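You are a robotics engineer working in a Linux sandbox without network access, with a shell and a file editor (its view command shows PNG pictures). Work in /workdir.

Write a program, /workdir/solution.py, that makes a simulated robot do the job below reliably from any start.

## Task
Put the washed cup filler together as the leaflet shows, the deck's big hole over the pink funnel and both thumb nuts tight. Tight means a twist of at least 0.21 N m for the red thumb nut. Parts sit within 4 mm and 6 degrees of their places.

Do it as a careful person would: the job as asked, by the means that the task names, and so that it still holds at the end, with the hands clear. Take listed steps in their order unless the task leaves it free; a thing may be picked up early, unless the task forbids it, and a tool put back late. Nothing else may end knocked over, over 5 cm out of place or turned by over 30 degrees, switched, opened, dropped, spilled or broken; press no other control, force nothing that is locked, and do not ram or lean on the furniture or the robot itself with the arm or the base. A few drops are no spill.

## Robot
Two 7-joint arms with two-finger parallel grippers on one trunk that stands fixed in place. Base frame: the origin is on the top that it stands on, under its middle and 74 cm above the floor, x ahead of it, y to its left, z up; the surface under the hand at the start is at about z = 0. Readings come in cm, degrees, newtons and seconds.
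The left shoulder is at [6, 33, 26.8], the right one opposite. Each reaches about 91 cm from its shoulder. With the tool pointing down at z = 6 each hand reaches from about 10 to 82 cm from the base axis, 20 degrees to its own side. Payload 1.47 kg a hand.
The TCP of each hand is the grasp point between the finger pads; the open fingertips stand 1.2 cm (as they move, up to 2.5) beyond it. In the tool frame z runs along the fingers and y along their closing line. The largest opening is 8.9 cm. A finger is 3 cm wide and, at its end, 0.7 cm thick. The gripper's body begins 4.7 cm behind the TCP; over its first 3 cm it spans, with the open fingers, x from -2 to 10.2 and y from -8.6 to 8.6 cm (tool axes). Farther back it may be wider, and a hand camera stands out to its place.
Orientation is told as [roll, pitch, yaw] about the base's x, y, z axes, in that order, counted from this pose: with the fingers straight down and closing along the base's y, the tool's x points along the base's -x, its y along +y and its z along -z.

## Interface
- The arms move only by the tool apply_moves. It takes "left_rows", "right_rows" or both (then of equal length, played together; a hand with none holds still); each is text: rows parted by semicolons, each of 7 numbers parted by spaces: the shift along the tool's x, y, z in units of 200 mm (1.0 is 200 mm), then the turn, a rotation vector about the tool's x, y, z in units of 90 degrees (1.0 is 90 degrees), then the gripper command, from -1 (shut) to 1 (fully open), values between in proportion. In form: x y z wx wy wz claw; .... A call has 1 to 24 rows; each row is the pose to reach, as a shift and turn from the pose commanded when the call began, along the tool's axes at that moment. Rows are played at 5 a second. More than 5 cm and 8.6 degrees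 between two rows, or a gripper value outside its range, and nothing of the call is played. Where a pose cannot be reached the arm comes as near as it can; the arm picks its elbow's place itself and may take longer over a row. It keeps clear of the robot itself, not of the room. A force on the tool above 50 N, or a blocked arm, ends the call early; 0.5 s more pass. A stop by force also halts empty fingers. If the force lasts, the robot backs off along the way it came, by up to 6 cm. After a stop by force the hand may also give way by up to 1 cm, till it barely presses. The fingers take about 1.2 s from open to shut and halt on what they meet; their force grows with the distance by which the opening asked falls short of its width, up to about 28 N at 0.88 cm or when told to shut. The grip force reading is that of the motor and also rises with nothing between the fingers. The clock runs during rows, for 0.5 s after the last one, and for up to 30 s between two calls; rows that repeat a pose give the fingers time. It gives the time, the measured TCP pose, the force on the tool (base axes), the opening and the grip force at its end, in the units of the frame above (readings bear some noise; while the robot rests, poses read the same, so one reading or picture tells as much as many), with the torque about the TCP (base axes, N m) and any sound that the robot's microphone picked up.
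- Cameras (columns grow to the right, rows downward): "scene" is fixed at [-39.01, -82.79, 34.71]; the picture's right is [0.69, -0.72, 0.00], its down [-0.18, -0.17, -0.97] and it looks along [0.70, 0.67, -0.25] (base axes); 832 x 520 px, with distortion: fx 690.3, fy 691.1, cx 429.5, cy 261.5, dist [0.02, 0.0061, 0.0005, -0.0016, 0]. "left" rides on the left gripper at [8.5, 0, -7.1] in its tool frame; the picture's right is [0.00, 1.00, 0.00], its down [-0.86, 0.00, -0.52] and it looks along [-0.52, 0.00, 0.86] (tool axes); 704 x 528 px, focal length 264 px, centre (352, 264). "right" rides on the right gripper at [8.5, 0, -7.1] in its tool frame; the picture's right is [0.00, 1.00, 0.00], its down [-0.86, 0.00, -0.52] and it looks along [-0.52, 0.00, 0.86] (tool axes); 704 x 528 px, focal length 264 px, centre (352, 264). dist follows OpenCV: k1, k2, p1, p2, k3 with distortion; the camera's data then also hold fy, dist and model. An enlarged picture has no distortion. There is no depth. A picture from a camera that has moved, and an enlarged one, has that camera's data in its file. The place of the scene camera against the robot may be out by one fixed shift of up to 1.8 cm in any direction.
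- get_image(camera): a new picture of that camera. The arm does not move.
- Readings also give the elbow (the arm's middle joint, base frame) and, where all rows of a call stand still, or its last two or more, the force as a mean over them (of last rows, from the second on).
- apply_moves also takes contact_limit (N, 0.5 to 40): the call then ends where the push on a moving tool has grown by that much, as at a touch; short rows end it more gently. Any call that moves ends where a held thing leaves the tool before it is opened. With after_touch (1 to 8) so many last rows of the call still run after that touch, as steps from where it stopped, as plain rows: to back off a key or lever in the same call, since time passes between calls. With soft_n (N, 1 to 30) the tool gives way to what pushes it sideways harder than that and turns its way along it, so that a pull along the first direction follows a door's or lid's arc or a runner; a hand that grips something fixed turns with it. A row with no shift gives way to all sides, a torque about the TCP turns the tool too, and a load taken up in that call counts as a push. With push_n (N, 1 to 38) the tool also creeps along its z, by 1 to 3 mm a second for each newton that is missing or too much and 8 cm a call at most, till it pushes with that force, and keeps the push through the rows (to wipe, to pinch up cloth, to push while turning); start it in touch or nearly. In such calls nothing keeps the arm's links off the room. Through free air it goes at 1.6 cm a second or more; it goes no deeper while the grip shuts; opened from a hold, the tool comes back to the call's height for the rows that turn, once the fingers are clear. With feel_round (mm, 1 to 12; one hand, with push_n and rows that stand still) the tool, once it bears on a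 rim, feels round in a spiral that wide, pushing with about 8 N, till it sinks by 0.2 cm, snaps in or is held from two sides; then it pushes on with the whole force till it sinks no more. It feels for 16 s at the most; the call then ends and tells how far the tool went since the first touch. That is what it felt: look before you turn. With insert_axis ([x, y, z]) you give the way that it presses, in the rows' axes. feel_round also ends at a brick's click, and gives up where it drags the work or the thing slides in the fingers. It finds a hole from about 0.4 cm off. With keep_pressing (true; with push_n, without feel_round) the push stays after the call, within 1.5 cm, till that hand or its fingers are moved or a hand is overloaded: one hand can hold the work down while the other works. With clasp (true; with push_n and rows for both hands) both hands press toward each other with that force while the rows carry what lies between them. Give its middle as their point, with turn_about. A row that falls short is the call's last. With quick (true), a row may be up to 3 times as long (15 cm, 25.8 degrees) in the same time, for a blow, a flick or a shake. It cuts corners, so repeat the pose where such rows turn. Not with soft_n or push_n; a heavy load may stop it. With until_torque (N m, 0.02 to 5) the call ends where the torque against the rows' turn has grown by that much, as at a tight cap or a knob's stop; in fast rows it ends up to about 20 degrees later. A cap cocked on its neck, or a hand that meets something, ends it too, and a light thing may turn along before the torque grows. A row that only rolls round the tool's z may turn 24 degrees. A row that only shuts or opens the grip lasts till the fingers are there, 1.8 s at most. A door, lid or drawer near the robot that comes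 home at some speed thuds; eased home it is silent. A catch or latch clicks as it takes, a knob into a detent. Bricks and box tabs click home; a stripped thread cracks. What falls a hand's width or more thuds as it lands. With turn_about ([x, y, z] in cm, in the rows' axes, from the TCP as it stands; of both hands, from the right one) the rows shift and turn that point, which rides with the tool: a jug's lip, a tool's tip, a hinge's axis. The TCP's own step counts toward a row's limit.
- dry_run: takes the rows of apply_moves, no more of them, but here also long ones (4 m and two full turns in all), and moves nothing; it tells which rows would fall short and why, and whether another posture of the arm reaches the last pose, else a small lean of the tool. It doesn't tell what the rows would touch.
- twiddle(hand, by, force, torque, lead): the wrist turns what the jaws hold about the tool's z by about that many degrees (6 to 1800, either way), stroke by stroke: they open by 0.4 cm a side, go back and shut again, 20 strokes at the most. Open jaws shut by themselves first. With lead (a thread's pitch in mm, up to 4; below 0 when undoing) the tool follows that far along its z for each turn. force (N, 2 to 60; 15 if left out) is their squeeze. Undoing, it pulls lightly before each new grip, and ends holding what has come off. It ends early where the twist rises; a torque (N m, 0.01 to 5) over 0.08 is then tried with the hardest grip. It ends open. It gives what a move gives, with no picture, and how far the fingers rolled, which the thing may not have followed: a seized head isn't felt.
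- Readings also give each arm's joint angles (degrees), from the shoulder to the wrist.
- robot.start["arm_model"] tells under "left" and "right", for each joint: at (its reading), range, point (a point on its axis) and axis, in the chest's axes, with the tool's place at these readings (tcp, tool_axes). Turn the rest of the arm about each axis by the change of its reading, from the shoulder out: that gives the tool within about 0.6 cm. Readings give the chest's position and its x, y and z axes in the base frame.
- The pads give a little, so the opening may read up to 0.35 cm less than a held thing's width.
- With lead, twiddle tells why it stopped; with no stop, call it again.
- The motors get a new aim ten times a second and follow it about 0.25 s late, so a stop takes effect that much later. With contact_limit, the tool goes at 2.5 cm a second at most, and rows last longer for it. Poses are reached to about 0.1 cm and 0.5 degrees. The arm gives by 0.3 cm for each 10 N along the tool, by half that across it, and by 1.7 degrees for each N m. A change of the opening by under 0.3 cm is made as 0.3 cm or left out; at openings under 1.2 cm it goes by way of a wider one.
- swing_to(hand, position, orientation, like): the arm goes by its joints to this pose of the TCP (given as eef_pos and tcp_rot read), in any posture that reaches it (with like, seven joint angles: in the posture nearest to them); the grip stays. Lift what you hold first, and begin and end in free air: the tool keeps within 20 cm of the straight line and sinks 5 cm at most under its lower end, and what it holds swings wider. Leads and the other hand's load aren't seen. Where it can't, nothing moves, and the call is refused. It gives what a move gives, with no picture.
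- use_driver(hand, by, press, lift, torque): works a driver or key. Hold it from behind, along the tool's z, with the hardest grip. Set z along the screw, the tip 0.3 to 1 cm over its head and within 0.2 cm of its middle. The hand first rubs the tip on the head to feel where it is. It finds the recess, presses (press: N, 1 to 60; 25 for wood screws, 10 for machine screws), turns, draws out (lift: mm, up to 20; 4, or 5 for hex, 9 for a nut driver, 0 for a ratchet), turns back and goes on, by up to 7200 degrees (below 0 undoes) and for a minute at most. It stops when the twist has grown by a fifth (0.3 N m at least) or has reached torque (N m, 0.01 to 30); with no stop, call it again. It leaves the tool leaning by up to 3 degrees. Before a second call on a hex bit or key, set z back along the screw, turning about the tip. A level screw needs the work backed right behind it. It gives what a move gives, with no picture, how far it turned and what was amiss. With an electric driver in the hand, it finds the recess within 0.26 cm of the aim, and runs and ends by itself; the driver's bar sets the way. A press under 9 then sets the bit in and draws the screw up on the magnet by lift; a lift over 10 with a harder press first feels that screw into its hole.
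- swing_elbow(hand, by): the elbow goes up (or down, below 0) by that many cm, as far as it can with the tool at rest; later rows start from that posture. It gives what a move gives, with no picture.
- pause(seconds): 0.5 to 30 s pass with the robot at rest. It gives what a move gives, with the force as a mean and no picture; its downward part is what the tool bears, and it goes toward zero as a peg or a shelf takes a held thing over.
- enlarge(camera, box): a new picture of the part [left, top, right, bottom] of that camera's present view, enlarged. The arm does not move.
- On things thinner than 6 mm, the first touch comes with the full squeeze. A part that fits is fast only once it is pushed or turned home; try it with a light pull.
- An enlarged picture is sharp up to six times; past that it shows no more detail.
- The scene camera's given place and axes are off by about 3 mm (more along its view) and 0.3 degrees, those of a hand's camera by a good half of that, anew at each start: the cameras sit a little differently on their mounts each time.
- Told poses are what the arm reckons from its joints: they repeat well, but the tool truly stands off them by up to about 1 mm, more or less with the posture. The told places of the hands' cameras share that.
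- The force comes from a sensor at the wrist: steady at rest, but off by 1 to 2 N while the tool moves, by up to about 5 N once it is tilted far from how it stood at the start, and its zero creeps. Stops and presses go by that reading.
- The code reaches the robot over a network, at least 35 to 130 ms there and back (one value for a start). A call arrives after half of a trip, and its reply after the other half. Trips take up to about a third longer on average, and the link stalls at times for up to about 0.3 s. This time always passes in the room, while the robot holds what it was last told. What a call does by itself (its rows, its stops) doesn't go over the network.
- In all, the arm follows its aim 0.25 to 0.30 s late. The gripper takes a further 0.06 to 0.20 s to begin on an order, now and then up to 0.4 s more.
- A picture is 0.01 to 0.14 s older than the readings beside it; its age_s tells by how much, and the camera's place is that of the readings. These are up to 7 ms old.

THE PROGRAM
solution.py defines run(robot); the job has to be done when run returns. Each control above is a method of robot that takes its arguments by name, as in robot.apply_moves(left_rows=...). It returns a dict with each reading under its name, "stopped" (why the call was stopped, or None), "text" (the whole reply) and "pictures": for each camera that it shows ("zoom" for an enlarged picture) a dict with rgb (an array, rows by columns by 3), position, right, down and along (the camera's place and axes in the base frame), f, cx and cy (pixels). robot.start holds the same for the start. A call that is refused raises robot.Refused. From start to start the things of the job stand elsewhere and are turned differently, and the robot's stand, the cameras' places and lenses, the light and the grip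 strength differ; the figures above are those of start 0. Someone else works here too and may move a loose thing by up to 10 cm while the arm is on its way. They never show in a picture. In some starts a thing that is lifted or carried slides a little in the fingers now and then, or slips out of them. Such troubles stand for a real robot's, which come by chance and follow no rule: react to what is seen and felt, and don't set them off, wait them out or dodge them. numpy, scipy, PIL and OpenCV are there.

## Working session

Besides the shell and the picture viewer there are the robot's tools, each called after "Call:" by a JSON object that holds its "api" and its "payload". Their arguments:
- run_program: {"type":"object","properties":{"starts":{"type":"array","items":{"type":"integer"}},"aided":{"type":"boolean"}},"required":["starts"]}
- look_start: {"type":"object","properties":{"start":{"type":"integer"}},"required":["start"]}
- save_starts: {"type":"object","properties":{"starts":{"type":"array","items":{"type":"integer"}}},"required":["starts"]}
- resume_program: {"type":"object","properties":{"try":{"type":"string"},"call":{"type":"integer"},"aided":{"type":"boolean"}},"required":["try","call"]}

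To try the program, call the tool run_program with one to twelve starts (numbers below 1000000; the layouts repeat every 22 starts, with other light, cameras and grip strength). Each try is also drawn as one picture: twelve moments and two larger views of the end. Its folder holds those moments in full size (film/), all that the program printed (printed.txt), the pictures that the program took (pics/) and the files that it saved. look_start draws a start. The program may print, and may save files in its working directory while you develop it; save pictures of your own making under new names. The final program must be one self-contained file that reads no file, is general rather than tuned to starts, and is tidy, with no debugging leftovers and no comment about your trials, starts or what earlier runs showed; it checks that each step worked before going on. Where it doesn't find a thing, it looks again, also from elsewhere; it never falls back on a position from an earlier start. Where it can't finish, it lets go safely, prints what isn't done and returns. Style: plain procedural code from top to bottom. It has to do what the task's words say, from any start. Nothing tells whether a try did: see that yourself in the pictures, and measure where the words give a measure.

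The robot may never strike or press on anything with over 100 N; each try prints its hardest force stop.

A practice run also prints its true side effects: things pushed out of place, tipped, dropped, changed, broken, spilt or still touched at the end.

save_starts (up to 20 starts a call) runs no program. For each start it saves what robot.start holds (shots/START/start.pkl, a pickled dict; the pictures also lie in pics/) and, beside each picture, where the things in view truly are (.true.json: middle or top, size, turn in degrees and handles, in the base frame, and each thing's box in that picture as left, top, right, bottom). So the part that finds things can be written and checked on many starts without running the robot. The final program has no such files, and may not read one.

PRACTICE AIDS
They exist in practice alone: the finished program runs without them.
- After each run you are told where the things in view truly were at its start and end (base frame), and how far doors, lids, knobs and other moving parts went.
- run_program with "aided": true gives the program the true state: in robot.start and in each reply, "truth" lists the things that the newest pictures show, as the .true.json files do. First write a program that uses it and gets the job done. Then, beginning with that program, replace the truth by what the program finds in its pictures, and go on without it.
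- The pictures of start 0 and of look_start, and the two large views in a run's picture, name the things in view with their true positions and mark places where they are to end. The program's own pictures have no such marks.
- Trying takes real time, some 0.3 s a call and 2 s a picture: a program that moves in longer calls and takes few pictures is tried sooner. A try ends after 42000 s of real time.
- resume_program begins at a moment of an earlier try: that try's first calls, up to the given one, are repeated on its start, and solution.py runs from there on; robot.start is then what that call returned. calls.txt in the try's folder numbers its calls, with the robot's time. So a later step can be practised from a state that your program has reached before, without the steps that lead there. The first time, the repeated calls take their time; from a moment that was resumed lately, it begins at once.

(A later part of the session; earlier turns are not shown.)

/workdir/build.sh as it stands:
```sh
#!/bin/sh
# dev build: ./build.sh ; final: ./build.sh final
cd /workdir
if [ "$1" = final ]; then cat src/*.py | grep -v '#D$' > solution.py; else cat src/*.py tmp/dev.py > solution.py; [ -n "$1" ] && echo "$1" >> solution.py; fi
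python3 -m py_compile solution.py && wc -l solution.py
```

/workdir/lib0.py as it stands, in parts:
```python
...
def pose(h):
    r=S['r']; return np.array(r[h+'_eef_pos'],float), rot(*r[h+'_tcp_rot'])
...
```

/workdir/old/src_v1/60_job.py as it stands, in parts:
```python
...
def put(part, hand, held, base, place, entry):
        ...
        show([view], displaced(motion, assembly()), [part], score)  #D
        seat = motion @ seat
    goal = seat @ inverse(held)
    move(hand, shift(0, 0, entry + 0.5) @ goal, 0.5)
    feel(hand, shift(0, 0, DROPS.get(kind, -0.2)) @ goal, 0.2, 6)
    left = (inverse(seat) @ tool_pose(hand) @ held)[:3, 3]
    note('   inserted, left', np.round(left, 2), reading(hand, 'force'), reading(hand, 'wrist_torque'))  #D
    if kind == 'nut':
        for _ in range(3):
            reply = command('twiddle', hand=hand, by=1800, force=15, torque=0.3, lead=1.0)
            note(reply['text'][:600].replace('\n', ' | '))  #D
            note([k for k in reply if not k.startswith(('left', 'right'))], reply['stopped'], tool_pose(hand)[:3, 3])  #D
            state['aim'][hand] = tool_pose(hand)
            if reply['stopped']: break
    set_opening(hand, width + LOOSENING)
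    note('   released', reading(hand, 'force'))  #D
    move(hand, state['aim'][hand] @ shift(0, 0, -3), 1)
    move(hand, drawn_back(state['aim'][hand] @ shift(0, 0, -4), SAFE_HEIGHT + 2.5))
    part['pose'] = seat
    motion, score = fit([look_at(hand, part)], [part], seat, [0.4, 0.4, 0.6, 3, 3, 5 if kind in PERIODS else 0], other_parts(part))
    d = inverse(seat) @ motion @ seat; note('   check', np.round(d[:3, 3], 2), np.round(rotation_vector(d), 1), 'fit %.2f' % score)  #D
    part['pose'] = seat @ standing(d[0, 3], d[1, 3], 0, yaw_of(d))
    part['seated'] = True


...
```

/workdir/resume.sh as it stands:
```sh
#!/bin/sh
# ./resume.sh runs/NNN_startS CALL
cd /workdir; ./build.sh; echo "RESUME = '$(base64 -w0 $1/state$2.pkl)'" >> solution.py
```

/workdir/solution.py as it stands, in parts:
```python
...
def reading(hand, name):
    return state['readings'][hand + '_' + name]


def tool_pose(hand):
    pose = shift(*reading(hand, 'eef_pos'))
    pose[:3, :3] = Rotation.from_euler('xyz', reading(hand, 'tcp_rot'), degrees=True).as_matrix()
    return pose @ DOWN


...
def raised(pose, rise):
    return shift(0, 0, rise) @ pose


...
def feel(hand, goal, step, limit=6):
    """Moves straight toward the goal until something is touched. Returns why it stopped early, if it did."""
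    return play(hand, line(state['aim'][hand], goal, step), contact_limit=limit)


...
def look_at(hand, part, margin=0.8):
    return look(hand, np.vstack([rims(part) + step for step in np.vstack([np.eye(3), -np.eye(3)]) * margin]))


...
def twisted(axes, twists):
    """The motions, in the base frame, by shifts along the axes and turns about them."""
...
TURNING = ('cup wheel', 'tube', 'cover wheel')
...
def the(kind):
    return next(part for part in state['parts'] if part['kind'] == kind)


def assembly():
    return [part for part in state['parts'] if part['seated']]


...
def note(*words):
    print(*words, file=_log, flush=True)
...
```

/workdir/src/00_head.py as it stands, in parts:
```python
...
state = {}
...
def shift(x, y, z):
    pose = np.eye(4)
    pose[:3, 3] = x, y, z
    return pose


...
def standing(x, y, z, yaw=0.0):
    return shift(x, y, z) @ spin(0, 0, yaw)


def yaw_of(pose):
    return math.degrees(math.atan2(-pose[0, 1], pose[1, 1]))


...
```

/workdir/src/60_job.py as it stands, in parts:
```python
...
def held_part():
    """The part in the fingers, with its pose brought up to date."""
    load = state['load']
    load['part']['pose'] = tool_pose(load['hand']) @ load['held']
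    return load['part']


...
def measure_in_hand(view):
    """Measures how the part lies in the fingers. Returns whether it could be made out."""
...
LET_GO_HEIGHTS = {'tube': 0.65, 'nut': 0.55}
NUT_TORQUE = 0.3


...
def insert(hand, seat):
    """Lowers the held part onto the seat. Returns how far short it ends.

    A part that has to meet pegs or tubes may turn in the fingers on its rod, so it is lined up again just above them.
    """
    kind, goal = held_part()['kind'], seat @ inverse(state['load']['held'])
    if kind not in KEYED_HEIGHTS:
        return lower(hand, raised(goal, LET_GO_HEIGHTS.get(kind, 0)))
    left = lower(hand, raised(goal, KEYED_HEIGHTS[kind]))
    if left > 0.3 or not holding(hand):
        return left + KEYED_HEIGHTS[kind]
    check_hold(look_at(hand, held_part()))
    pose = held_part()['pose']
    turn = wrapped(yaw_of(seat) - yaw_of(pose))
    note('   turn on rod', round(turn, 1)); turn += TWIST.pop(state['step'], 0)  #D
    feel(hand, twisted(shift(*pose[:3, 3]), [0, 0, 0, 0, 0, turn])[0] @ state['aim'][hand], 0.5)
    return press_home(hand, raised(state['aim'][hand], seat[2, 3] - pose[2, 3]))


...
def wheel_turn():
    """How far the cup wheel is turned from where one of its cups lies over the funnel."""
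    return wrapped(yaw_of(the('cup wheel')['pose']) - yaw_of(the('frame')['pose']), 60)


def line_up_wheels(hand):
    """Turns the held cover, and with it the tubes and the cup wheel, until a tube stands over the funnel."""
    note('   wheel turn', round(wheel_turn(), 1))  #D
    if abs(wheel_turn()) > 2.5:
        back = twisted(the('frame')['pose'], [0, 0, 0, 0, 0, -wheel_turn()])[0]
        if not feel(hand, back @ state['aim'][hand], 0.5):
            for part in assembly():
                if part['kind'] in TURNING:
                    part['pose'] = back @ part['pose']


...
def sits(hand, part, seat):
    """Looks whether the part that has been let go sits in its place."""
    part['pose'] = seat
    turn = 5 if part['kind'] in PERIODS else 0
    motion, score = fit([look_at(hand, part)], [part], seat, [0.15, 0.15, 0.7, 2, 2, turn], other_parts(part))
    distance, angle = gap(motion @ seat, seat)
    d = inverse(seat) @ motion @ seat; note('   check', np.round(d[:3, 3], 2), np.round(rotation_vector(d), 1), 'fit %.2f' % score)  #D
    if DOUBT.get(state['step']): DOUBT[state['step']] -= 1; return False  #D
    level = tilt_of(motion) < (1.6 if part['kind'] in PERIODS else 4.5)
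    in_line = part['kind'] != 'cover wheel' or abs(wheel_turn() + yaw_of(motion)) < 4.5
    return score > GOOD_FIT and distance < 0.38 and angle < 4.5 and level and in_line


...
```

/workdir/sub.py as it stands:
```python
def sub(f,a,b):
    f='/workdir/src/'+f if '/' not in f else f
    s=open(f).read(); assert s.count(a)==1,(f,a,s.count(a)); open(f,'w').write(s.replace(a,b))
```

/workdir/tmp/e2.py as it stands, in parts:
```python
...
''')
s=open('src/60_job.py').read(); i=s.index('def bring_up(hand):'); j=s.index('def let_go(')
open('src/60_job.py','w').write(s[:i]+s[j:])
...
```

```bash
cd /workdir && cat src/10_shapes.py src/50_plan.py
```

```text
# ---------------------------------------------------------------- the parts

def profile(*corners):
    """Radius against height, from the bottom up."""
    corners = np.array(corners, float)
    corners[:, 1] += np.arange(len(corners)) * 1e-6
    return corners


def round_piece(x, y, *corners):
    return x, y, profile(*corners)


def on_circle(radius, count):
    return [(radius * math.cos(a), radius * math.sin(a)) for a in np.arange(count) * 2 * np.pi / count]


def make_shape(solids=(), holes=(), slabs=(), spacing=0.25):
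    return dict(solids=list(solids), holes=list(holes), slabs=list(slabs), spacing=spacing)


RING, RODS = (-5.2, 0.0), [(0.0, 0.0), (10.4, 0.0)]
PINS, CUPS = on_circle(6.2, 3), on_circle(5.2, 6)
PLATE = np.array([(-8.8, -8.5), (12.0, -8.5), (12.0, 8.5), (-8.8, 8.5)])
BRIDGE = np.array([(-6.6, -1.3), (-1.8, -2.8), (1.8, -2.8), (6.6, -1.3),
                   (6.6, 1.3), (1.8, 2.8), (-1.8, 2.8), (-6.6, 1.3)])

SHAPES = {
    'frame': make_shape(
        [round_piece(*rod, (0.6, 1), (0.6, 17.47), (0.29, 17.5), (0.29, 19.63)) for rod in RODS]
        + [round_piece(*pin, (0.39, 1), (0.39, 2.6), (0.21, 2.8)) for pin in PINS]
        + [round_piece(*RING, (2.56, 8.85), (2.56, 9.4))],
        [round_piece(*RING, (1.78, 8.85), (1.87, 9.4))],
        [(PLATE, profile((0, 0), (0.14, 1)))], spacing=0.4),
    'funnel': make_shape(
        [round_piece(0, 0, (1.65, 0), (1.65, 2.4), (2.2, 2.4), (2.7, 3.6), (2.7, 5.2))],
        [round_piece(0, 0, (1.51, 0), (1.51, 2.58), (2.49, 3.6), (2.49, 5.2))], spacing=0.35),
    'leg': make_shape(
        [round_piece(0, 0, (0.9, 0), (0.9, 11.42), (0.82, 11.5), (0.4, 11.5), (0.4, 11.8), (0.22, 12))], spacing=0.2),
    'deck': make_shape(
        [round_piece(0, 0, (7.9, 0), (7.9, 0.6), (0.97, 0.6), (0.97, 2.5), (0.88, 2.6))],
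        [round_piece(0, 0, (0.65, 0), (0.65, 2.6)), round_piece(*RING, (1.89, 0), (1.97, 0.6))]
        + [round_piece(*pin, (0.5, 0), (0.58, 0.6)) for pin in PINS], spacing=0.4),
    'cup wheel': make_shape(
        [round_piece(0, 0, (7.9, 0), (7.9, 0.8), (1.5, 0.8), (1.5, 2.02), (1.4, 2.12))],
        [round_piece(0, 0, (1.03, 0), (1.03, 2.12))]
        + [round_piece(*cup, (1.97, 0), (1.97, 0.68), (2.06, 0.8)) for cup in CUPS], spacing=0.5),
    'tube': make_shape(
        [round_piece(0, 0, (1.78, 0), (1.9, 0.17), (1.9, 0.75), (2.15, 0.75), (2.15, 2.15), (1.9, 2.15),
                     (1.9, 2.73), (1.78, 2.9))],
        [round_piece(0, 0, (1.64, 0), (1.64, 2.9))], spacing=0.35),
    'cover wheel': make_shape(
        [round_piece(0, 0, (7.9, 0), (7.9, 0.8), (1.4, 0.8), (1.4, 1.9), (1.3, 2))],
        [round_piece(0, 0, (0.66, 0), (0.66, 2))]
        + [round_piece(*cup, (2.05, 0), (2.02, 0.65), (2.16, 0.8)) for cup in CUPS], spacing=0.5),
    'bridge': make_shape(
        holes=[round_piece(0, 0, (2.03, 0), (2.1, 1))]
        + [round_piece(x, 0, (0.365, 0), (0.44, 1)) for x in (-5.2, 5.2)],
        slabs=[(BRIDGE, profile((0, 0), (0, 1)))]),
    'nut': make_shape(
        [round_piece(0, 0, (0.85, 0), (0.85, 0.3), (1.43, 0.41), (1.35, 1.5))],
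        [round_piece(0, 0, (0.31, 0), (0.42, 1.5))], spacing=0.15),
    'hopper': make_shape(
        [round_piece(0, 0, (1.95, 0), (1.95, 2.2), (2.57, 2.2), (2.57, 5.25), (5.3, 8.22), (5.3, 9.8))],
        [round_piece(0, 0, (1.77, 0), (1.77, 4.85), (5.08, 8.25), (5.08, 9.8))], spacing=0.5),
}
THIN_WALLS = {'funnel': 0.11, 'tube': 0.22, 'hopper': 0.15}


# ---------------------------------------------------------------- choosing how to hold a part

GRIPS = {  # width, opening on the way there, height of the fingertips on the part, distance from its axis
    'funnel': (5.3, 7.2, 3.5, 0), 'leg': (1.8, 3.4, 9.2, 0), 'deck': (1.94, 4.0, 0.85, 0),
    'cup wheel': (3.0, 4.8, 1.02, 0), 'tube': (4.2, 5.8, 1.2, 0), 'cover wheel': (2.8, 4.6, 1.02, 0),
    'bridge': (5.6, 7.2, 0.2, 0), 'nut': (2.8, 4.4, 0.45, 0), 'hopper': (0.75, 2.4, 8.45, 4.93)}
FALLEN_GRIP_HEIGHTS = {'funnel': 2.6, 'leg': 4.3, 'tube': 0.15, 'nut': 0.1}
LOOSENING = 0.75
YAWS = np.arange(0, 360, 10)
LEANS = (0, -10, 10, -18, 18, -26, 26)
STANDING_UP_LEANS = (-28, 28, -36, 36, -45, 45, -54, 54)
LAYING_DOWN_LEANS = (-90, 90, -72, 72, -108, 108, -126, 126, -144, 144)
DRAG = 2.0


def has_fallen(part):
    return tilt_of(part['pose']) > 40


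def grasp_pose(part, yaw, lean):
    """The tool's pose in the part's frame. A fallen part is taken deeper, as it only has to be stood on the table."""
    width, _, height, outward = GRIPS[part['kind']]
    past, slant = 0, abs(math.sin(math.radians(lean)))
    if has_fallen(part):
        height, past = FALLEN_GRIP_HEIGHTS.get(part['kind'], height), -0.3 * np.sign(lean)
    pads = standing(0, 0, height + 0.5 + 1.4 * slant, yaw) @ shift(past, outward, 0)
    return pads @ spin(0, lean, 0) @ DOWN @ shift(0, 0, 0.5 - fingertip(width))


def tool_at(part, grasp):
    """The tool's pose for that grasp, raised where the fingertips would meet what the part rests on."""
    pose, tip = part['pose'] @ grasp, fingertip(GRIPS[part['kind']][0])
    lowest = moved(pose, np.array([[-1.5, 0, tip], [1.5, 0, tip]]))[:, 2].min()
    return raised(pose, max(0, underside(part) + 0.15 - lowest))


def turn_on_seat(part, yaw, lean):
    """How the part is turned on its seat. One that is held from the side is laid down."""
    if lean in LAYING_DOWN_LEANS:
        return spin(0, 0, yaw) @ resting(part['kind'], -90 * np.sign(lean), 0)
    return spin(0, 0, yaw)


def obstacle_points(part):
    """Points on all other parts, on the robot's own feet, and under the deck, where the hand can't come down."""
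    points = [moved(thing['pose'], OUTLINES[thing['kind']]) for thing in other_parts(part)]
    for x, y in state['shoulder'].values():
        points += [circle(x, y, z, radius, 1.5)[:, :3] for z, radius in ((1.5, 7), (6, 6), (11, 6), (16, 6), (21, 8))]
    for deck in [thing for thing in assembly() if thing['kind'] == 'deck']:
        points += [moved(raised(deck['pose'], -depth), OUTLINES['deck']) for depth in (4, 8)]
    return np.vstack(points + [circle(0, 0, z, 7.5, 1.5)[:, :3] for z in (3, 7, 10.5)])


def cells_under(points):
    cells = np.rint(points[:, :2] - TABLE_CELLS[0, 0, :2]).astype(int)
    return tuple(np.clip(cells, 0, np.array(TABLE_CELLS.shape[:2]) - 1).T)


def clearance(hand, pose, width, obstacles):
    """The least room that the gripper at that opening, the wrist and the forearm have at the pose."""
    boxes, local = gripper_boxes(width), moved(inverse(pose), obstacles)
    local = local[(abs(local[:, :2]) < 14).all(1) & (local[:, 2] < 7)][:, None]
    outside = np.maximum(0, np.maximum(boxes[:, 0] * [1, 1, 0] - [0, 0, 30] - local, local - boxes[:, 1]))
    wrist, shoulder = moved(pose, np.array([0, 0, -WRIST_HEIGHT])), np.array([*state['shoulder'][hand], 60])
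    forearm = wrist + np.array([0, 0.15, 0.3])[:, None] * (shoulder - wrist)
    return min(np.linalg.norm(outside, axis=2).min(initial=9),
               np.linalg.norm(obstacles[:, None] - forearm, axis=2).min() - 5)


def pose_cost(hand, pose, width, obstacles, floor, least_room=0.05):
    """How awkward it is to bring the gripper, at that opening, down to the pose."""
    distance, _, winding = bearing(hand, pose)
    reach = distance - WRIST_HEIGHT * np.dot(pose[:2, 2], pose[:2, 3] - state['shoulder'][hand]) / distance
    if not (35 < winding < 325 and 17 < reach < 71 and tilt_of(pose) > 122 and abs(pose[2, 1]) < 0.45):
        return np.inf
    corners = moved(pose, hand_corners(width))
    room = min(clearance(hand, pose, width, obstacles), corners[:, 2].min() - floor - 1, wall_room(pose))
    unknown = ~state['harmless'][cells_under(corners)] & (corners[:, 2] < 20)
    from_other_arm = bearing(other_hand(hand), pose)[0]
    return (30 * (room < least_room) + 4 * max(0, 1.5 - room) ** 2 + 0.3 * max(0, 3.5 - room) + 0.15 * unknown.sum()
            + 25 * abs(pose[2, 1]) + (max(0, abs(winding - 180) - 100) / 30) ** 2 + (max(0, reach - 52) / 10) ** 2
            + (max(0, 23 - reach) / 3) ** 2 + (max(0, 22 - from_other_arm) / 5) ** 2
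            + max(0, distance - reach - 8) / 3)


def taking_cost(hand, pose, part, obstacles):
    """How awkward it is to take the part at that pose, if need be by first drawing it away from a low neighbour."""
    terms = GRIPS[part['kind']][0] + LOOSENING, obstacles, underside(part), 0.25
    cost = pose_cost(hand, pose, *terms)
    if 30 < cost < np.inf:
        beside = min(pose_cost(hand, pose @ shift(0, side, 0), *terms) for side in (-DRAG, DRAG))
        cost = min(cost, 6 + max(beside, pose_cost(hand, raised(pose, 1.2), *terms)))
    return cost


def grasp_costs(part, seat, hand, lean, obstacles):
    """The cost of each way to move the part: by the hand's yaw on it, and by the hand's yaw on the seat."""
    kind = part['kind']
    width, opening, _, _ = GRIPS[kind]
    starts = [tool_at(part, grasp_pose(part, yaw, lean)) for yaw in YAWS]
    ends = [seat @ turn_on_seat(part, yaw, lean) @ grasp_pose(part, 0, lean) for yaw in YAWS]
    taking = np.array([taking_cost(hand, pose, part, obstacles) for pose in starts])
    putting = np.array([pose_cost(hand, pose, width + LOOSENING, obstacles, seat[2, 3]) for pose in ends])
    if lean in LAYING_DOWN_LEANS:
        to_stand_up = [grasp_pose(part, 0, 45 * np.sign(lean)), grasp_pose(part, 180, -45 * np.sign(lean))]
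        for k, lying in enumerate(seat @ turn_on_seat(part, yaw, lean) for yaw in YAWS):
            putting[k] += min(8, *(pose_cost(hand, lying @ grasp, opening, obstacles, 0) for grasp in to_stand_up)) / 2
    first, last = (np.array([bearing(hand, pose)[2] for pose in poses]) for poses in (starts, ends))
    for tried_hand, winding in part['tried']:
        taking += (hand == tried_hand) * (2 + 6 * (abs(first - winding) < 30))
    winding = abs(first[:, None] - present_winding(hand)) + 2 * abs(last - first[:, None])
    costs = taking[:, None] + putting + winding / 400 + min(abs(lean), 30) / 10 + 0.5 * state['parked'][hand]
    costs[(YAWS - YAWS[:, None]) % PERIODS.get(kind, 10) != 0] = np.inf
    if kind == 'bridge':
        costs[YAWS % 180 != 0] = np.inf
    return costs


def carrying_height(grasp):
    return SAFE_HEIGHT + max(grasp[2, 3], 2.5)


def lift_off(part):
    return np.ptp(rims(part)[:, 2]) + 1.5


def choose_grasp(part, seat, leans, limit=30):
    """The handiest hand and grasp that reach, with the part's turn on its seat. None if there is no way."""
    holds, obstacles = [(hand, lean) for hand in HANDS for lean in leans], obstacle_points(part)
    costs = np.array([grasp_costs(part, seat, *hold, obstacles) for hold in holds])
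    for _ in range(40):
        if costs.min() > limit:
            break
        hold, first, last = np.unravel_index(costs.argmin(), costs.shape)
        hand, lean = holds[hold]
        start = tool_at(part, grasp_pose(part, YAWS[first], lean))
        grasp, turn = inverse(part['pose']) @ start, turn_on_seat(part, YAWS[last], lean) @ spin(0, 0, -YAWS[first])
        end, height = seat @ turn @ grasp, carrying_height(grasp) + 0.5
        clear_way_for(hand)
        taking = [(start, TRAVEL_HEIGHT), (raised(start, lift_off(part)), 0)]
        if in_reach(hand, taking + [(raised(end, height - end[2, 3]), height), (end, 0)]):
            note('grasp', hand, 'cost %.1f' % costs.min(), 'lean', lean, 'pick', np.round(bearing(hand, start)), round(tilt_of(start)), 'put', np.round(bearing(hand, end)), round(tilt_of(end)), 'yaw', YAWS[last], 'j3', reading(hand, 'joint angles')[2])  #D
            return hand, grasp, turn
        if in_reach(hand, taking):
            costs[hold][:, abs(wrapped(YAWS - YAWS[last])) < 25] = np.inf
        else:
            costs[hold][abs(wrapped(YAWS - YAWS[first])) < 25] = np.inf
        costs[[other != hand for other, _ in holds]] += 0.3
    note('no way for', part['kind'], 'cost %.1f' % costs.min())  #D
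    return None


def height_map(part):
    """How high the other things may stand on each cell of the table or within 4 cm of it."""
    unknown = cv2.morphologyEx(np.uint8(~state['harmless']), cv2.MORPH_OPEN, np.ones((3, 3)))
    heights, points = np.where(unknown, SAFE_HEIGHT, 2.0), obstacle_points(part)
    np.maximum.at(heights, cells_under(points), points[:, 2])
    return cv2.dilate(heights, cv2.getStructuringElement(cv2.MORPH_ELLIPSE, (9, 9)))


def low_way(hand, part, held, goal):
    """The way to the tool's goal that takes the held part no higher than the things on the table call for."""
    start, heights, highest = state['aim'][hand], height_map(part), carrying_height(inverse(held))
    way = [start, *sum(route(hand, start, goal, present_winding(hand), highest), [])]
    corners = gripper_boxes(GRIPS[part['kind']][0])[:, [[0, 0, 1], [0, 1, 1], [1, 0, 1], [1, 1, 1]], [0, 1, 2]]
    body = np.vstack([moved(held, OUTLINES[part['kind']]), corners.reshape(-1, 3)])
    needs = [pose[2, 3] + (heights[cells_under(moved(pose, body))] + 2.5 - moved(pose, body)[:, 2]).max()
             for pose in way]
    needs = [start[2, 3], *np.minimum(np.maximum(needs[:-1], needs[1:]), highest), goal[2, 3]]
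    levels = np.minimum(np.maximum.accumulate(needs), np.maximum.accumulate(needs[::-1])[::-1])[1:-1]
    poses = [start]
    for pose in [raised(end, z - end[2, 3]) for *ends, z in zip(way, way[1:], levels) for end in ends] + [goal]:
        if max(gap(poses[-1], pose)) > 0.05:
            poses += line(poses[-1], pose)
    note('   way', ' '.join('%.0f' % moved(pose @ held, OUTLINES[part['kind']])[:, 2].min() for pose in poses))  #D
    return poses[1:]


def free_spots(view, part):
    """A few handy places on the table at which the view shows room for the part, best first."""
    cells = TABLE_CELLS.reshape(-1, 3)
    smooth = pixel_values(edge_distances(view).min(0), project(view, cells)[0]) > 3
    free = bare_table(view).ravel() & smooth
    for thing in state['parts']:
        under = np.linalg.norm(cells[:, :2] - middle_of(thing)[:2], axis=1) < BOUNDS[thing['kind']][1, 0] + 1
        free[under] = thing is part and underside(part) < 0.3
    room = cv2.distanceTransform(np.uint8(free).reshape(TABLE_CELLS.shape[:2]), cv2.DIST_L2, 5).ravel()
    awkward = sum(abs(np.linalg.norm(cells[:, :2] - state['shoulder'][hand], axis=1) - 40) for hand in HANDS)
    roomy = room > np.ptp(BOUNDS[part['kind']], axis=0).max() / 2 + 2.5
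    merit = np.where(roomy, np.minimum(room, 11) - 0.08 * awkward, -np.inf)
    merit[(cells[:, 0] < 12) | (np.linalg.norm(cells[:, :2] - middle_of(part)[:2], axis=1) < 5)] = -np.inf
    spots = []
    while len(spots) < 4 and merit.max() > -np.inf:
        spots.append(cells[merit.argmax()])
        merit[np.linalg.norm(cells - spots[-1], axis=1) < 12] = -np.inf
    note('   spots', spots)  #D
    return [standing(*spot, yaw_of(part['pose'])) for spot in spots]
```

```bash
cd /workdir && tail -22 runs/038_start47/log.txt | cut -c1-220; cat src/30_vision.py | grep -v '#D$'
```

```text
[v78]   assembly True [ 27.64 -18.64] 47.29 fit 0.86
   assembly False [ 32.93 -17.92] -0.19 fit 0.87
[v79][v80]   in hand [-0.02  0.   -0.03] [ 0.  -0.1 -0. ] fit 0.90 2.81
   pressed, left -0.17 [-0.1, -0.5, -1.4] [0.05, 0.02, 0.02]
[v81][v82]   in hand [-0.03  0.02 -0.  ] [-0.1  0.  -0. ] fit 0.90 2.81
   turn on rod -0.2
   pressed, left 0.06 [-2.3, -0.9, 3.8] [0.0, 0.05, 0.01]
   wheel turn 7.5
[v83]   check [-0.02  0.05 -0.01] [0.1 0.  4.2] fit 0.92
== 13 bridge time 589 calls 407
grasp right cost 1.1 lean 0 pick [ 26. -60. 128.] 180 put [ 35.  25. 205.] 180 yaw 180 j3 13.8
[v84]   before grasp [ 19.06 -55.15   0.  ] moved [0.03 0.12] fit 0.93
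   width 5.62 27.7 [0.2, -0.2, -0.2]
   way 2 6 10 14 18 22 22 22 22 22 22 22 22 22 22 22 22 22 22 22
[v85]   in hand [ 0.   -0.02 -0.02] [-0.  -0.   0.2] fit 0.85 5.62
[v86]   assembly True [ 32.89 -17.9 ] 63.43 fit 0.73
   assembly False [ 32.87 -17.89] -0.22 fit 0.85
[v87]   in hand [-0.   -0.01 -0.04] [0.1 0.  0. ] fit 0.82 5.62
   local [-0.    0.01 -0.  ] fit 0.76
[v88]   stopped: stopped in row 14 (right hand): the force on the tool changed by as much as was asked; the commanded [0.1, 0.1, 0.1] [38.14, -17.89, 19.87]
   pressed, left 0.06 [0.1, 0.1, 0.1] [-0.05, 0.05, 0.02]
[v89]   check [-0.02 -0.01  0.07] [0.2 0.3 0.1] fit 0.90
# ---------------------------------------------------------------- pictures, and fitting parts to them

WIDTH, HEIGHT, DIRECTIONS = 704, 528, 12
GREY = (0, 180, 0, 0.27)
COLOURS = {  # hue, its tolerance, least and most saturation
    'frame': GREY, 'deck': GREY, 'cup wheel': GREY, 'bridge': GREY, 'hopper': (0, 180, 0, 0.4),
    'funnel': (-18, 12, 0.45, 1), 'leg': (224, 16, 0.25, 1), 'tube': (20, 10, 0.62, 1),
    'cover wheel': (128, 38, 0.14, 1), 'nut': (2, 9, 0.42, 1), 'table': (30, 9, 0.25, 0.64)}


def camera_pose(picture):
    pose = shift(*picture['position'])
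    pose[:3, :3] = np.stack([picture['right'], picture['down'], picture['along']], 1)
    return pose


def make_view(hand, picture, width):
    told = camera_pose(picture)
    soft = cv2.GaussianBlur(np.sqrt(picture['rgb'].astype(np.float32)) * 16, (0, 0), 1.1)
    return dict(rgb=picture['rgb'], f=picture['f'], centre=np.array([picture['cx'], picture['cy']]), width=width,
                told=told, camera=told @ state['camera error'][hand], tool=told @ inverse(state['mount'][hand]),
                slopes=(cv2.Sobel(soft, -1, 1, 0) / 8, cv2.Sobel(soft, -1, 0, 1) / 8))


def look(hand, points=None):
    """The hand camera's whole picture, or that part of it which holds the points, enlarged."""
    box = [0, 0, WIDTH, HEIGHT]
    if points is not None:
        whole = dict(camera=tool_pose(hand) @ state['mount'][hand], f=state['f'][hand], centre=np.array(box[2:]) / 2)
        pixels = np.clip(project(whole, points)[0], 0, box[2:])
        low, high = pixels.min(0), pixels.max(0)
        size = np.array(box[2:]) * np.clip(((high - low + 16) / box[2:]).max(), 1 / 6, 1)
        corner = np.clip((low + high - size) / 2, 0, box[2:] - size)
        box = [int(value) for value in (*corner, *(corner + size))]
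    picture = command('enlarge', camera=hand, box=box)['pictures']['zoom']
    return make_view(hand, picture, reading(hand, 'grip_width'))


def look_at(hand, part, margin=0.8):
    return look(hand, np.vstack([rims(part) + step for step in np.vstack([np.eye(3), -np.eye(3)]) * margin]))


def pixel_values(image, pixels, *layer):
    columns = np.clip(pixels[..., 0].astype(int), 0, image.shape[-1] - 1)
    rows = np.clip(pixels[..., 1].astype(int), 0, image.shape[-2] - 1)
    return image[(*layer, rows, columns)]


def colour_mask(view, kind):
    if 'hsv' not in view:
        view['hsv'] = cv2.cvtColor(cv2.GaussianBlur(view['rgb'].astype(np.float32) / 255, (0, 0), 1), cv2.COLOR_RGB2HSV)
    hue, tolerance, least, most = COLOURS[kind]
    saturation = view['hsv'][..., 1]
    return (abs(wrapped(view['hsv'][..., 0] - hue)) <= tolerance) & (saturation >= least) & (saturation <= most)


def edge_distances(view):
    """For each direction, the distance of every pixel from the nearest edge that runs across it."""
    if 'distances' not in view:
        strongest = (view['slopes'][0] ** 2 + view['slopes'][1] ** 2).argmax(2)[..., None]
        dx, dy = (np.take_along_axis(slope, strongest, 2)[..., 0] for slope in view['slopes'])
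        edges = cv2.Canny((dx * 50).astype(np.int16), (dy * 50).astype(np.int16), 90, 170, L2gradient=True) > 0
        direction = np.arctan2(dy, dx) / np.pi * DIRECTIONS
        view['distances'] = np.stack([
            cv2.distanceTransform(np.uint8(~edges | (abs(wrapped(direction - k, DIRECTIONS)) > 1.2)), cv2.DIST_L2, 3)
            for k in range(DIRECTIONS)])
        view['distances'][:, [0, -1]] = view['distances'][:, :, [0, -1]] = 1e3
    return view['distances']


def placed_many(poses, points):
    return points @ poses[:, :3, :3].transpose(0, 2, 1) + poses[:, None, :3, 3]


def nearness(view, edges, poses, slack):
    """For each pose, how closely the edges then lie on edges of the picture, from 0 to 1."""
    scores = []
    for some in np.array_split(poses, len(poses) // 2000 + 1):
        pixels, depth = project(view, placed_many(some, edges[:, :3]))
        along = project(view, placed_many(some, edges[:, :3] + 0.05 * edges[:, 3:]))[0] - pixels
        across = np.rint(np.arctan2(along[..., 0], -along[..., 1]) / np.pi * DIRECTIONS).astype(int) % DIRECTIONS
        distance = pixel_values(edge_distances(view), pixels, across)
        scores.append(np.maximum(0, 1 - distance / (1.5 + slack * view['f'] / depth)).mean(1))
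    return np.concatenate(scores)


def twisted(axes, twists):
    """The motions, in the base frame, by shifts along the axes and turns about them."""
    twists = np.atleast_2d(twists)
    motions = np.tile(np.eye(4), (len(twists), 1, 1))
    motions[:, :3, :3] = Rotation.from_rotvec(twists[:, 3:], degrees=True).as_matrix()
    motions[:, :3, 3] = twists[:, :3]
    return axes @ motions @ inverse(axes)


def thinned(points, count):
    return points[np.linspace(0, len(points) - 1, min(count, len(points))).astype(int)]


def group_edges(view, parts, others):
    """The edges, in the base frame, that the view should show of the parts."""
    edges = []
    for part in parts:
        own = seen_edges(view, part, [thing for thing in [*parts, *others] if thing is not part])
        edges.append(np.hstack([moved(part['pose'], own[:, :3]), own[:, 3:] @ part['pose'][:3, :3].T]))
    return np.vstack(edges)


def displaced(motion, parts):
    return [dict(part, pose=motion @ part['pose']) for part in parts]


def sights_of(views, parts, others, count):
    """Each view that should show something of the parts, with up to that many of their edge points."""
    sights = [(view, thinned(group_edges(view, parts, others), count)) for view in views]
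    return [(view, edges) for view, edges in sights if len(edges) > 10]


def rough_fit(views, parts, axes, spread, others=()):
    """The motion of the parts, within that spread along and about the axes, that suits the views best."""
    sights, motion, chance = sights_of(views, parts, others, 160), np.eye(4), np.random.default_rng(0)
    for scale in (1, 0.45, 0.2) if sights else ():
        twists = chance.uniform(-1, 1, (1200, 6)) * spread * scale
        twists[0] = 0
        motions, slack = twisted(axes, twists) @ motion, 0.1 + 0.3 * scale * max(spread[:3])
        motion = motions[sum(nearness(view, edges, motions, slack) for view, edges in sights).argmax()]
    return motion


def edge_planes(view, edges, pose, reach):
    """Seeks each edge point's edge in the picture, within that reach.

    Returns which were found, the normals of the planes through the camera and the found edges, and cm a pixel.
    """
    pixels, depth = project(view, moved(pose, edges[:, :3]))
    along = project(view, moved(pose, edges[:, :3] + 0.01 * edges[:, 3:]))[0] - pixels
    along /= np.linalg.norm(along, axis=1)[:, None] + 1e-12
    across = along[:, ::-1] * [1, -1]
    grain = depth / view['f']
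    limit = np.maximum(reach / grain, 1.5)[:, None]
    steps = np.linspace(-1, 1, 2 * int(min(limit.max() * 3, 80)) + 3) * (limit + 0.4)
    x, y = ((pixels[:, k, None] + across[:, k, None] * steps - 0.5).astype(np.float32) for k in (0, 1))
    dx, dy = (cv2.remap(slope, x, y, cv2.INTER_CUBIC) for slope in view['slopes'])
    rise, skew = (np.linalg.norm(dx * way[:, None, :1] + dy * way[:, None, 1:], axis=2) for way in (across, along))
    peaks = (rise > np.roll(rise, 1, 1)) & (rise >= np.roll(rise, -1, 1)) & (rise > 2.2 * skew) & (rise > 2)
    peaks[:, [0, -1]] = False
    best = (peaks * rise / (rise + 4) * np.exp(-1.4 * (steps / limit) ** 2)).argmax(1)
    spots = pixels + across * steps[np.arange(len(best)), best][:, None]
    rays = np.c_[(spots - view['centre']) / view['f'], np.ones(len(spots))]
    normals = np.cross(rays, np.c_[along, np.zeros(len(along))]) @ view['camera'][:3, :3].T
    return peaks.any(1), normals / (np.linalg.norm(normals, axis=1)[:, None] + 1e-12), grain


def leverage(axes, points, normals):
    """How far a shift along, or a turn about, each of the axes moves each point along its normal."""
    local, normals = moved(inverse(axes), points), normals @ axes[:3, :3]
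    return np.hstack([normals, np.radians(np.cross(local, normals))])


def misses(view, edges, pose, reach):
    """The edge points that were found, their normals, their distances from the found edges, and their weights."""
    found, normals, grain = edge_planes(view, edges, pose, reach)
    points, normals = moved(pose, edges[found, :3]), normals[found]
    distances = ((points - view['camera'][:3, 3]) * normals).sum(1)
    blur = np.hypot(0.04, 1.5 * grain[found])
    return points, normals, distances, 1 / (blur ** 2 * (1 + (distances / np.maximum(reach / 2.5, grain[found])) ** 2))


def fine_fit(views, parts, axes, spread, others=(), reaches=(0.4, 0.25, 0.15, 0.08)):
    """The motion that lays the parts' edges on those of the pictures, and the share of edges then found."""
    sights, motion = sights_of(views, parts, others, 700), np.eye(4)
    if not sights:
        return motion, 0.0
    stiffness, twist = 1 / (np.square(spread) + 1e-10), np.zeros(6)
    for reach in np.repeat(reaches, 2):
        found = [misses(view, edges, motion, reach) for view, edges in sights]
        points, normals, distances, weights = map(np.concatenate, zip(*found))
        lever = leverage(axes, points, normals)
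        twist = twist - np.linalg.solve(lever.T @ (lever * weights[:, None]) + np.diag(stiffness),
                                        lever.T @ (weights * distances) + stiffness * twist)
        motion = twisted(axes, twist)[0]
    return motion, np.concatenate([edge_planes(view, edges, motion, 0.06)[0] for view, edges in sights]).mean()


def fit(views, parts, axes, spread, others=()):
    """The better of two fine fits: one from where the parts are thought to be, one after a rough fit."""
    motion, score = fine_fit(views, parts, axes, spread, others)
    rough = rough_fit(views, parts, axes, spread, others)
    fine, other_score = fine_fit(views, displaced(rough, parts), axes, spread, others)
    if other_score > score + 0.02:
        motion, score = fine @ rough, other_score
    return motion, score
```

```bash
cd /workdir && cat > tmp/e1.py <<'EOF'
from sub import sub
sub('src/60_job.py', '''    note('   wheel turn', round(wheel_turn(), 1))  #D
    if abs(wheel_turn()) > 2.5:
        back = twisted(the('frame')['pose'], [0, 0, 0, 0, 0, -wheel_turn()])[0]
        if not feel(hand, back @ state['aim'][hand], 0.5):
            for part in assembly():
                if part['kind'] in TURNING:
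                    part['pose'] = back @ part['pose']
''', '''    for _ in range(3):
        note('   wheel turn', round(wheel_turn(), 1))  #D
        if abs(wheel_turn()) < 2:
            break
        start, before = raised(tool_pose(hand), 0.1), yaw_of(held_part()['pose'])
        for turn in (0, wheel_turn() + math.copysign(WHEEL_PLAY, wheel_turn()), wheel_turn()):
            feel(hand, about_axis(the('frame')['pose'], -turn) @ start, 0.5)
            note('     ', reading(hand, 'tcp_rot'), reading(hand, 'force'), reading(hand, 'wrist_torque'))  #D
        measure_in_hand(look_at(hand, held_part()))
        motion = about_axis(the('frame')['pose'], yaw_of(held_part()['pose']) - before)
        for part in assembly():
            if part['kind'] in TURNING:
                part['pose'] = motion @ part['pose']
''')
sub('src/60_job.py', '''NUT_TORQUE = 0.3
''', '''WHEEL_PLAY = 2.0
NUT_TORQUE = 0.3
''')
sub('src/60_job.py', "feel(hand, twisted(shift(*pose[:3, 3]), [0, 0, 0, 0, 0, turn])[0] @ state['aim'][hand], 0.5)", "feel(hand, about_axis(pose, turn) @ state['aim'][hand], 0.5)")
sub('src/60_job.py', "abs(wheel_turn() + yaw_of(motion)) < 4.5", "abs(wheel_turn() + yaw_of(motion)) < 3.5")
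sub('src/00_head.py', '''def yaw_of(pose):''', '''def about_axis(pose, turn):
    """The motion that turns about the upright line through the pose."""
    return standing(*pose[:3, 3], turn) @ shift(*-pose[:3, 3])


def yaw_of(pose):''')
EOF
PYTHONPATH=. python3 tmp/e1.py && ./resume.sh runs/038_start47 380 && echo "STOP_AT=14" >> solution.py; grep -h "wheel turn\|^   check" runs/037_*/log.txt | head -0; for d in runs/037_* runs/030_*; do echo $d $(grep -A12 "== 13 bridge" $d/log.txt | grep "assembly True" | head -1 | sed 's/.*\] //'); done
```

```text
1901 solution.py
runs/037_start33 0.19 fit 0.76
runs/037_start44 62.1 fit 0.83
runs/037_start46 -0.25 fit 0.82
runs/037_start47
runs/037_start49 -0.53 fit 0.86
runs/037_start51 -0.97 fit 0.76
runs/037_start52 0.87 fit 0.80
runs/030_start22 0.3 fit 0.85
runs/030_start26 -0.85 fit 0.87
runs/030_start27
runs/030_start29 0.64 fit 0.81
runs/030_start30 -0.85 fit 0.74
runs/030_start45 60.23 fit 0.75
```

Call:
{"api": "resume_program", "payload": {"try": "038_start47", "call": 380}}

```text
start 47: the program ran to its end; ended at 627 s after 54 calls; force stops 0; side effects: none; picture: runs/039_start47/film.png
truly, at the start (base frame, cm): filler frame middle [34.4, -18.0, 9.9], turned -90.0 degrees; filler funnel middle [53.3, 19.7, 2.6], turned -107.0 degrees; filler leg middle [20.0, 19.4, 7.2], turned -92.0 degrees; filler leg middle [24.4, 19.3, 7.2], turned -92.0 degrees; filler leg middle [28.8, 19.1, 7.2], turned -92.0 degrees; filler deck middle [20.4, 3.5, 1.3], turned -49.0 degrees; cup wheel middle [43.3, 2.4, 1.1], turned -76.0 degrees; portion tube middle [19.8, -26.8, 1.4], turned -91.0 degrees; portion tube middle [18.4, -39.0, 1.4], turned -128.0 degrees; portion tube middle [23.3, -46.0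, 1.4], turned -105.0 degrees; portion tube middle [28.2, -30.9, 1.4], turned -103.0 degrees; portion tube middle [26.1, -37.8, 1.4], turned -92.0 degrees; portion tube middle [32.1, -49.1, 1.4], turned -92.0 degrees; cover wheel middle [46.0, -37.6, 1.0], turned -65.0 degrees; hopper bridge middle [19.1, -55.1, 0.5], turned -97.0 degrees; filler hopper middle [47.9, -55.1, 4.9], turned -81.0 degrees
truly, at the end (base frame, cm): filler frame middle [34.5, -17.9, 9.9], turned -90.0 degrees; filler funnel middle [27.6, -17.8, 9.6], turned -156.0 degrees; filler leg middle [29.7, -23.3, 7.0], turned -149.0 degrees; filler leg middle [29.8, -12.5, 7.0], turned -161.0 degrees; filler deck middle [32.8, -17.9, 13.8], turned -89.0 degrees; cup wheel middle [32.9, -17.9, 14.2], turned -87.0 degrees; portion tube middle [30.4, -22.5, 14.6], turned -141.0 degrees; portion tube middle [35.7, -22.3, 14.6], turned -84.0 degrees; portion tube middle [30.2, -13.5, 14.6], turned -34.0 degrees; portion tube middle [35.4, -13.3, 14.6], turned -88.0 degrees; portion tube middle [27.7, -18.1, 14.6], turned -48.0 degrees; portion tube middle [38.1, -17.8, 14.6], turned -39.0 degrees; cover wheel middle [32.9, -17.9, 16.3], turned -30.0 degrees; hopper bridge middle [38.1, -17.9, 18.0], turned -90.0 degrees; filler hopper middle [47.9, -55.1, 4.9], turned -81.0 degrees; red thumb nut middle [38.6, 16.3, 0.8], turned 107.0 degrees
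```

```bash
cd /workdir && cat runs/039_start47/log.txt | cut -c1-220 | head -40
```

```text
== 12 cover wheel time 558 calls 380
grasp right cost 2.1 lean 0 pick [ 40.  -7. 179.] 180 put [ 31.  29. 172.] 180 yaw 210 j3 27.4
[v0][v1]   recheck hopper [ 48.2 -55.1] fit 0.89
[v2]   before grasp [ 46.03 -37.6   -0.  ] moved [0.07 0.05] fit 0.90
   width 2.81 27.7 [-0.1, 0.2, 0.6]
   way 3 7 11 15 18 22 22 22 22 22 22 22
[v3][v4]   in hand [-0.01 -0.02 -0.  ] [-0.4 -0.1 -0.1] fit 0.90 2.81
[v5]   assembly True [ 27.63 -18.62] 47.28 fit 0.85
   assembly False [ 32.92 -17.9 ] -0.19 fit 0.90
[v6][v7]   in hand [-0.04 -0.01 -0.01] [-0.  0. -0.] fit 0.90 2.81
   pressed, left -0.21 [0.0, -0.5, -1.6] [0.06, 0.01, 0.02]
[v8][v9]   in hand [-0.04 -0.01  0.02] [-0.1 -0.1  0. ] fit 0.91 2.81
   turn on rod -0.1
   pressed, left 0.01 [-0.5, -0.9, 2.9] [0.02, 0.13, 0.0]
   wheel turn 7.5
      [-0.3, 0.2, -142.7] [0.1, -0.5, -1.5] [0.05, 0.06, 0.02]
      [-0.5, 0.5, -152.1] [0.1, -0.6, -0.4] [0.06, 0.08, 0.08]
      [-0.4, 0.4, -150.6] [-0.2, -0.5, 0.0] [0.02, 0.01, 0.01]
[v10][v11]   in hand [-0.02 -0.01  0.01] [-0.  -0.3 -0. ] fit 0.92 2.81
   wheel turn -0.4
[v12]   check [0.02 0.03 0.02] [ 0.  -0.   0.8] fit 0.93
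== 13 bridge time 593 calls 411
grasp right cost 1.1 lean 0 pick [ 26. -60. 128.] 180 put [ 35.  25. 205.] 180 yaw 180 j3 14.0
[v13]   before grasp [ 19.05 -55.15   0.  ] moved [0.04 0.05] fit 0.94
   width 5.62 27.5 [0.1, -0.4, -0.1]
   way 3 6 10 14 18 22 22 22 22 22 22 22 22 22 22 22 22 22 22 22
[v14]   in hand [ 0.    0.02 -0.01] [ 0.2 -0.  -0.3] fit 0.85 5.62
[v15]   assembly True [ 32.91 -17.87] 60.14 fit 0.73
   assembly False [ 32.9  -17.91] -0.2 fit 0.87
[v16]   in hand [-0.    0.01 -0.06] [ 0.1  0.  -0.1] fit 0.84 5.62
   local [-0.01  0.02  0.  ] fit 0.77
[v17]   pressed, left 0.06 [-1.0, -0.7, 3.8] [0.05, -0.12, 0.01]
[v18]   check [ 0.03 -0.06  0.05] [-0.1  0.1 -0.2] fit 0.90
```

```bash
cd /workdir && sed -i 's/^WHEEL_PLAY = 2.0/WHEEL_PLAY = 4.5/; s/if abs(wheel_turn()) < 2:/if abs(wheel_turn()) < 2.5:/' src/60_job.py && ./build.sh && cp -r src old/src_v5
```

```text
1901 solution.py
```

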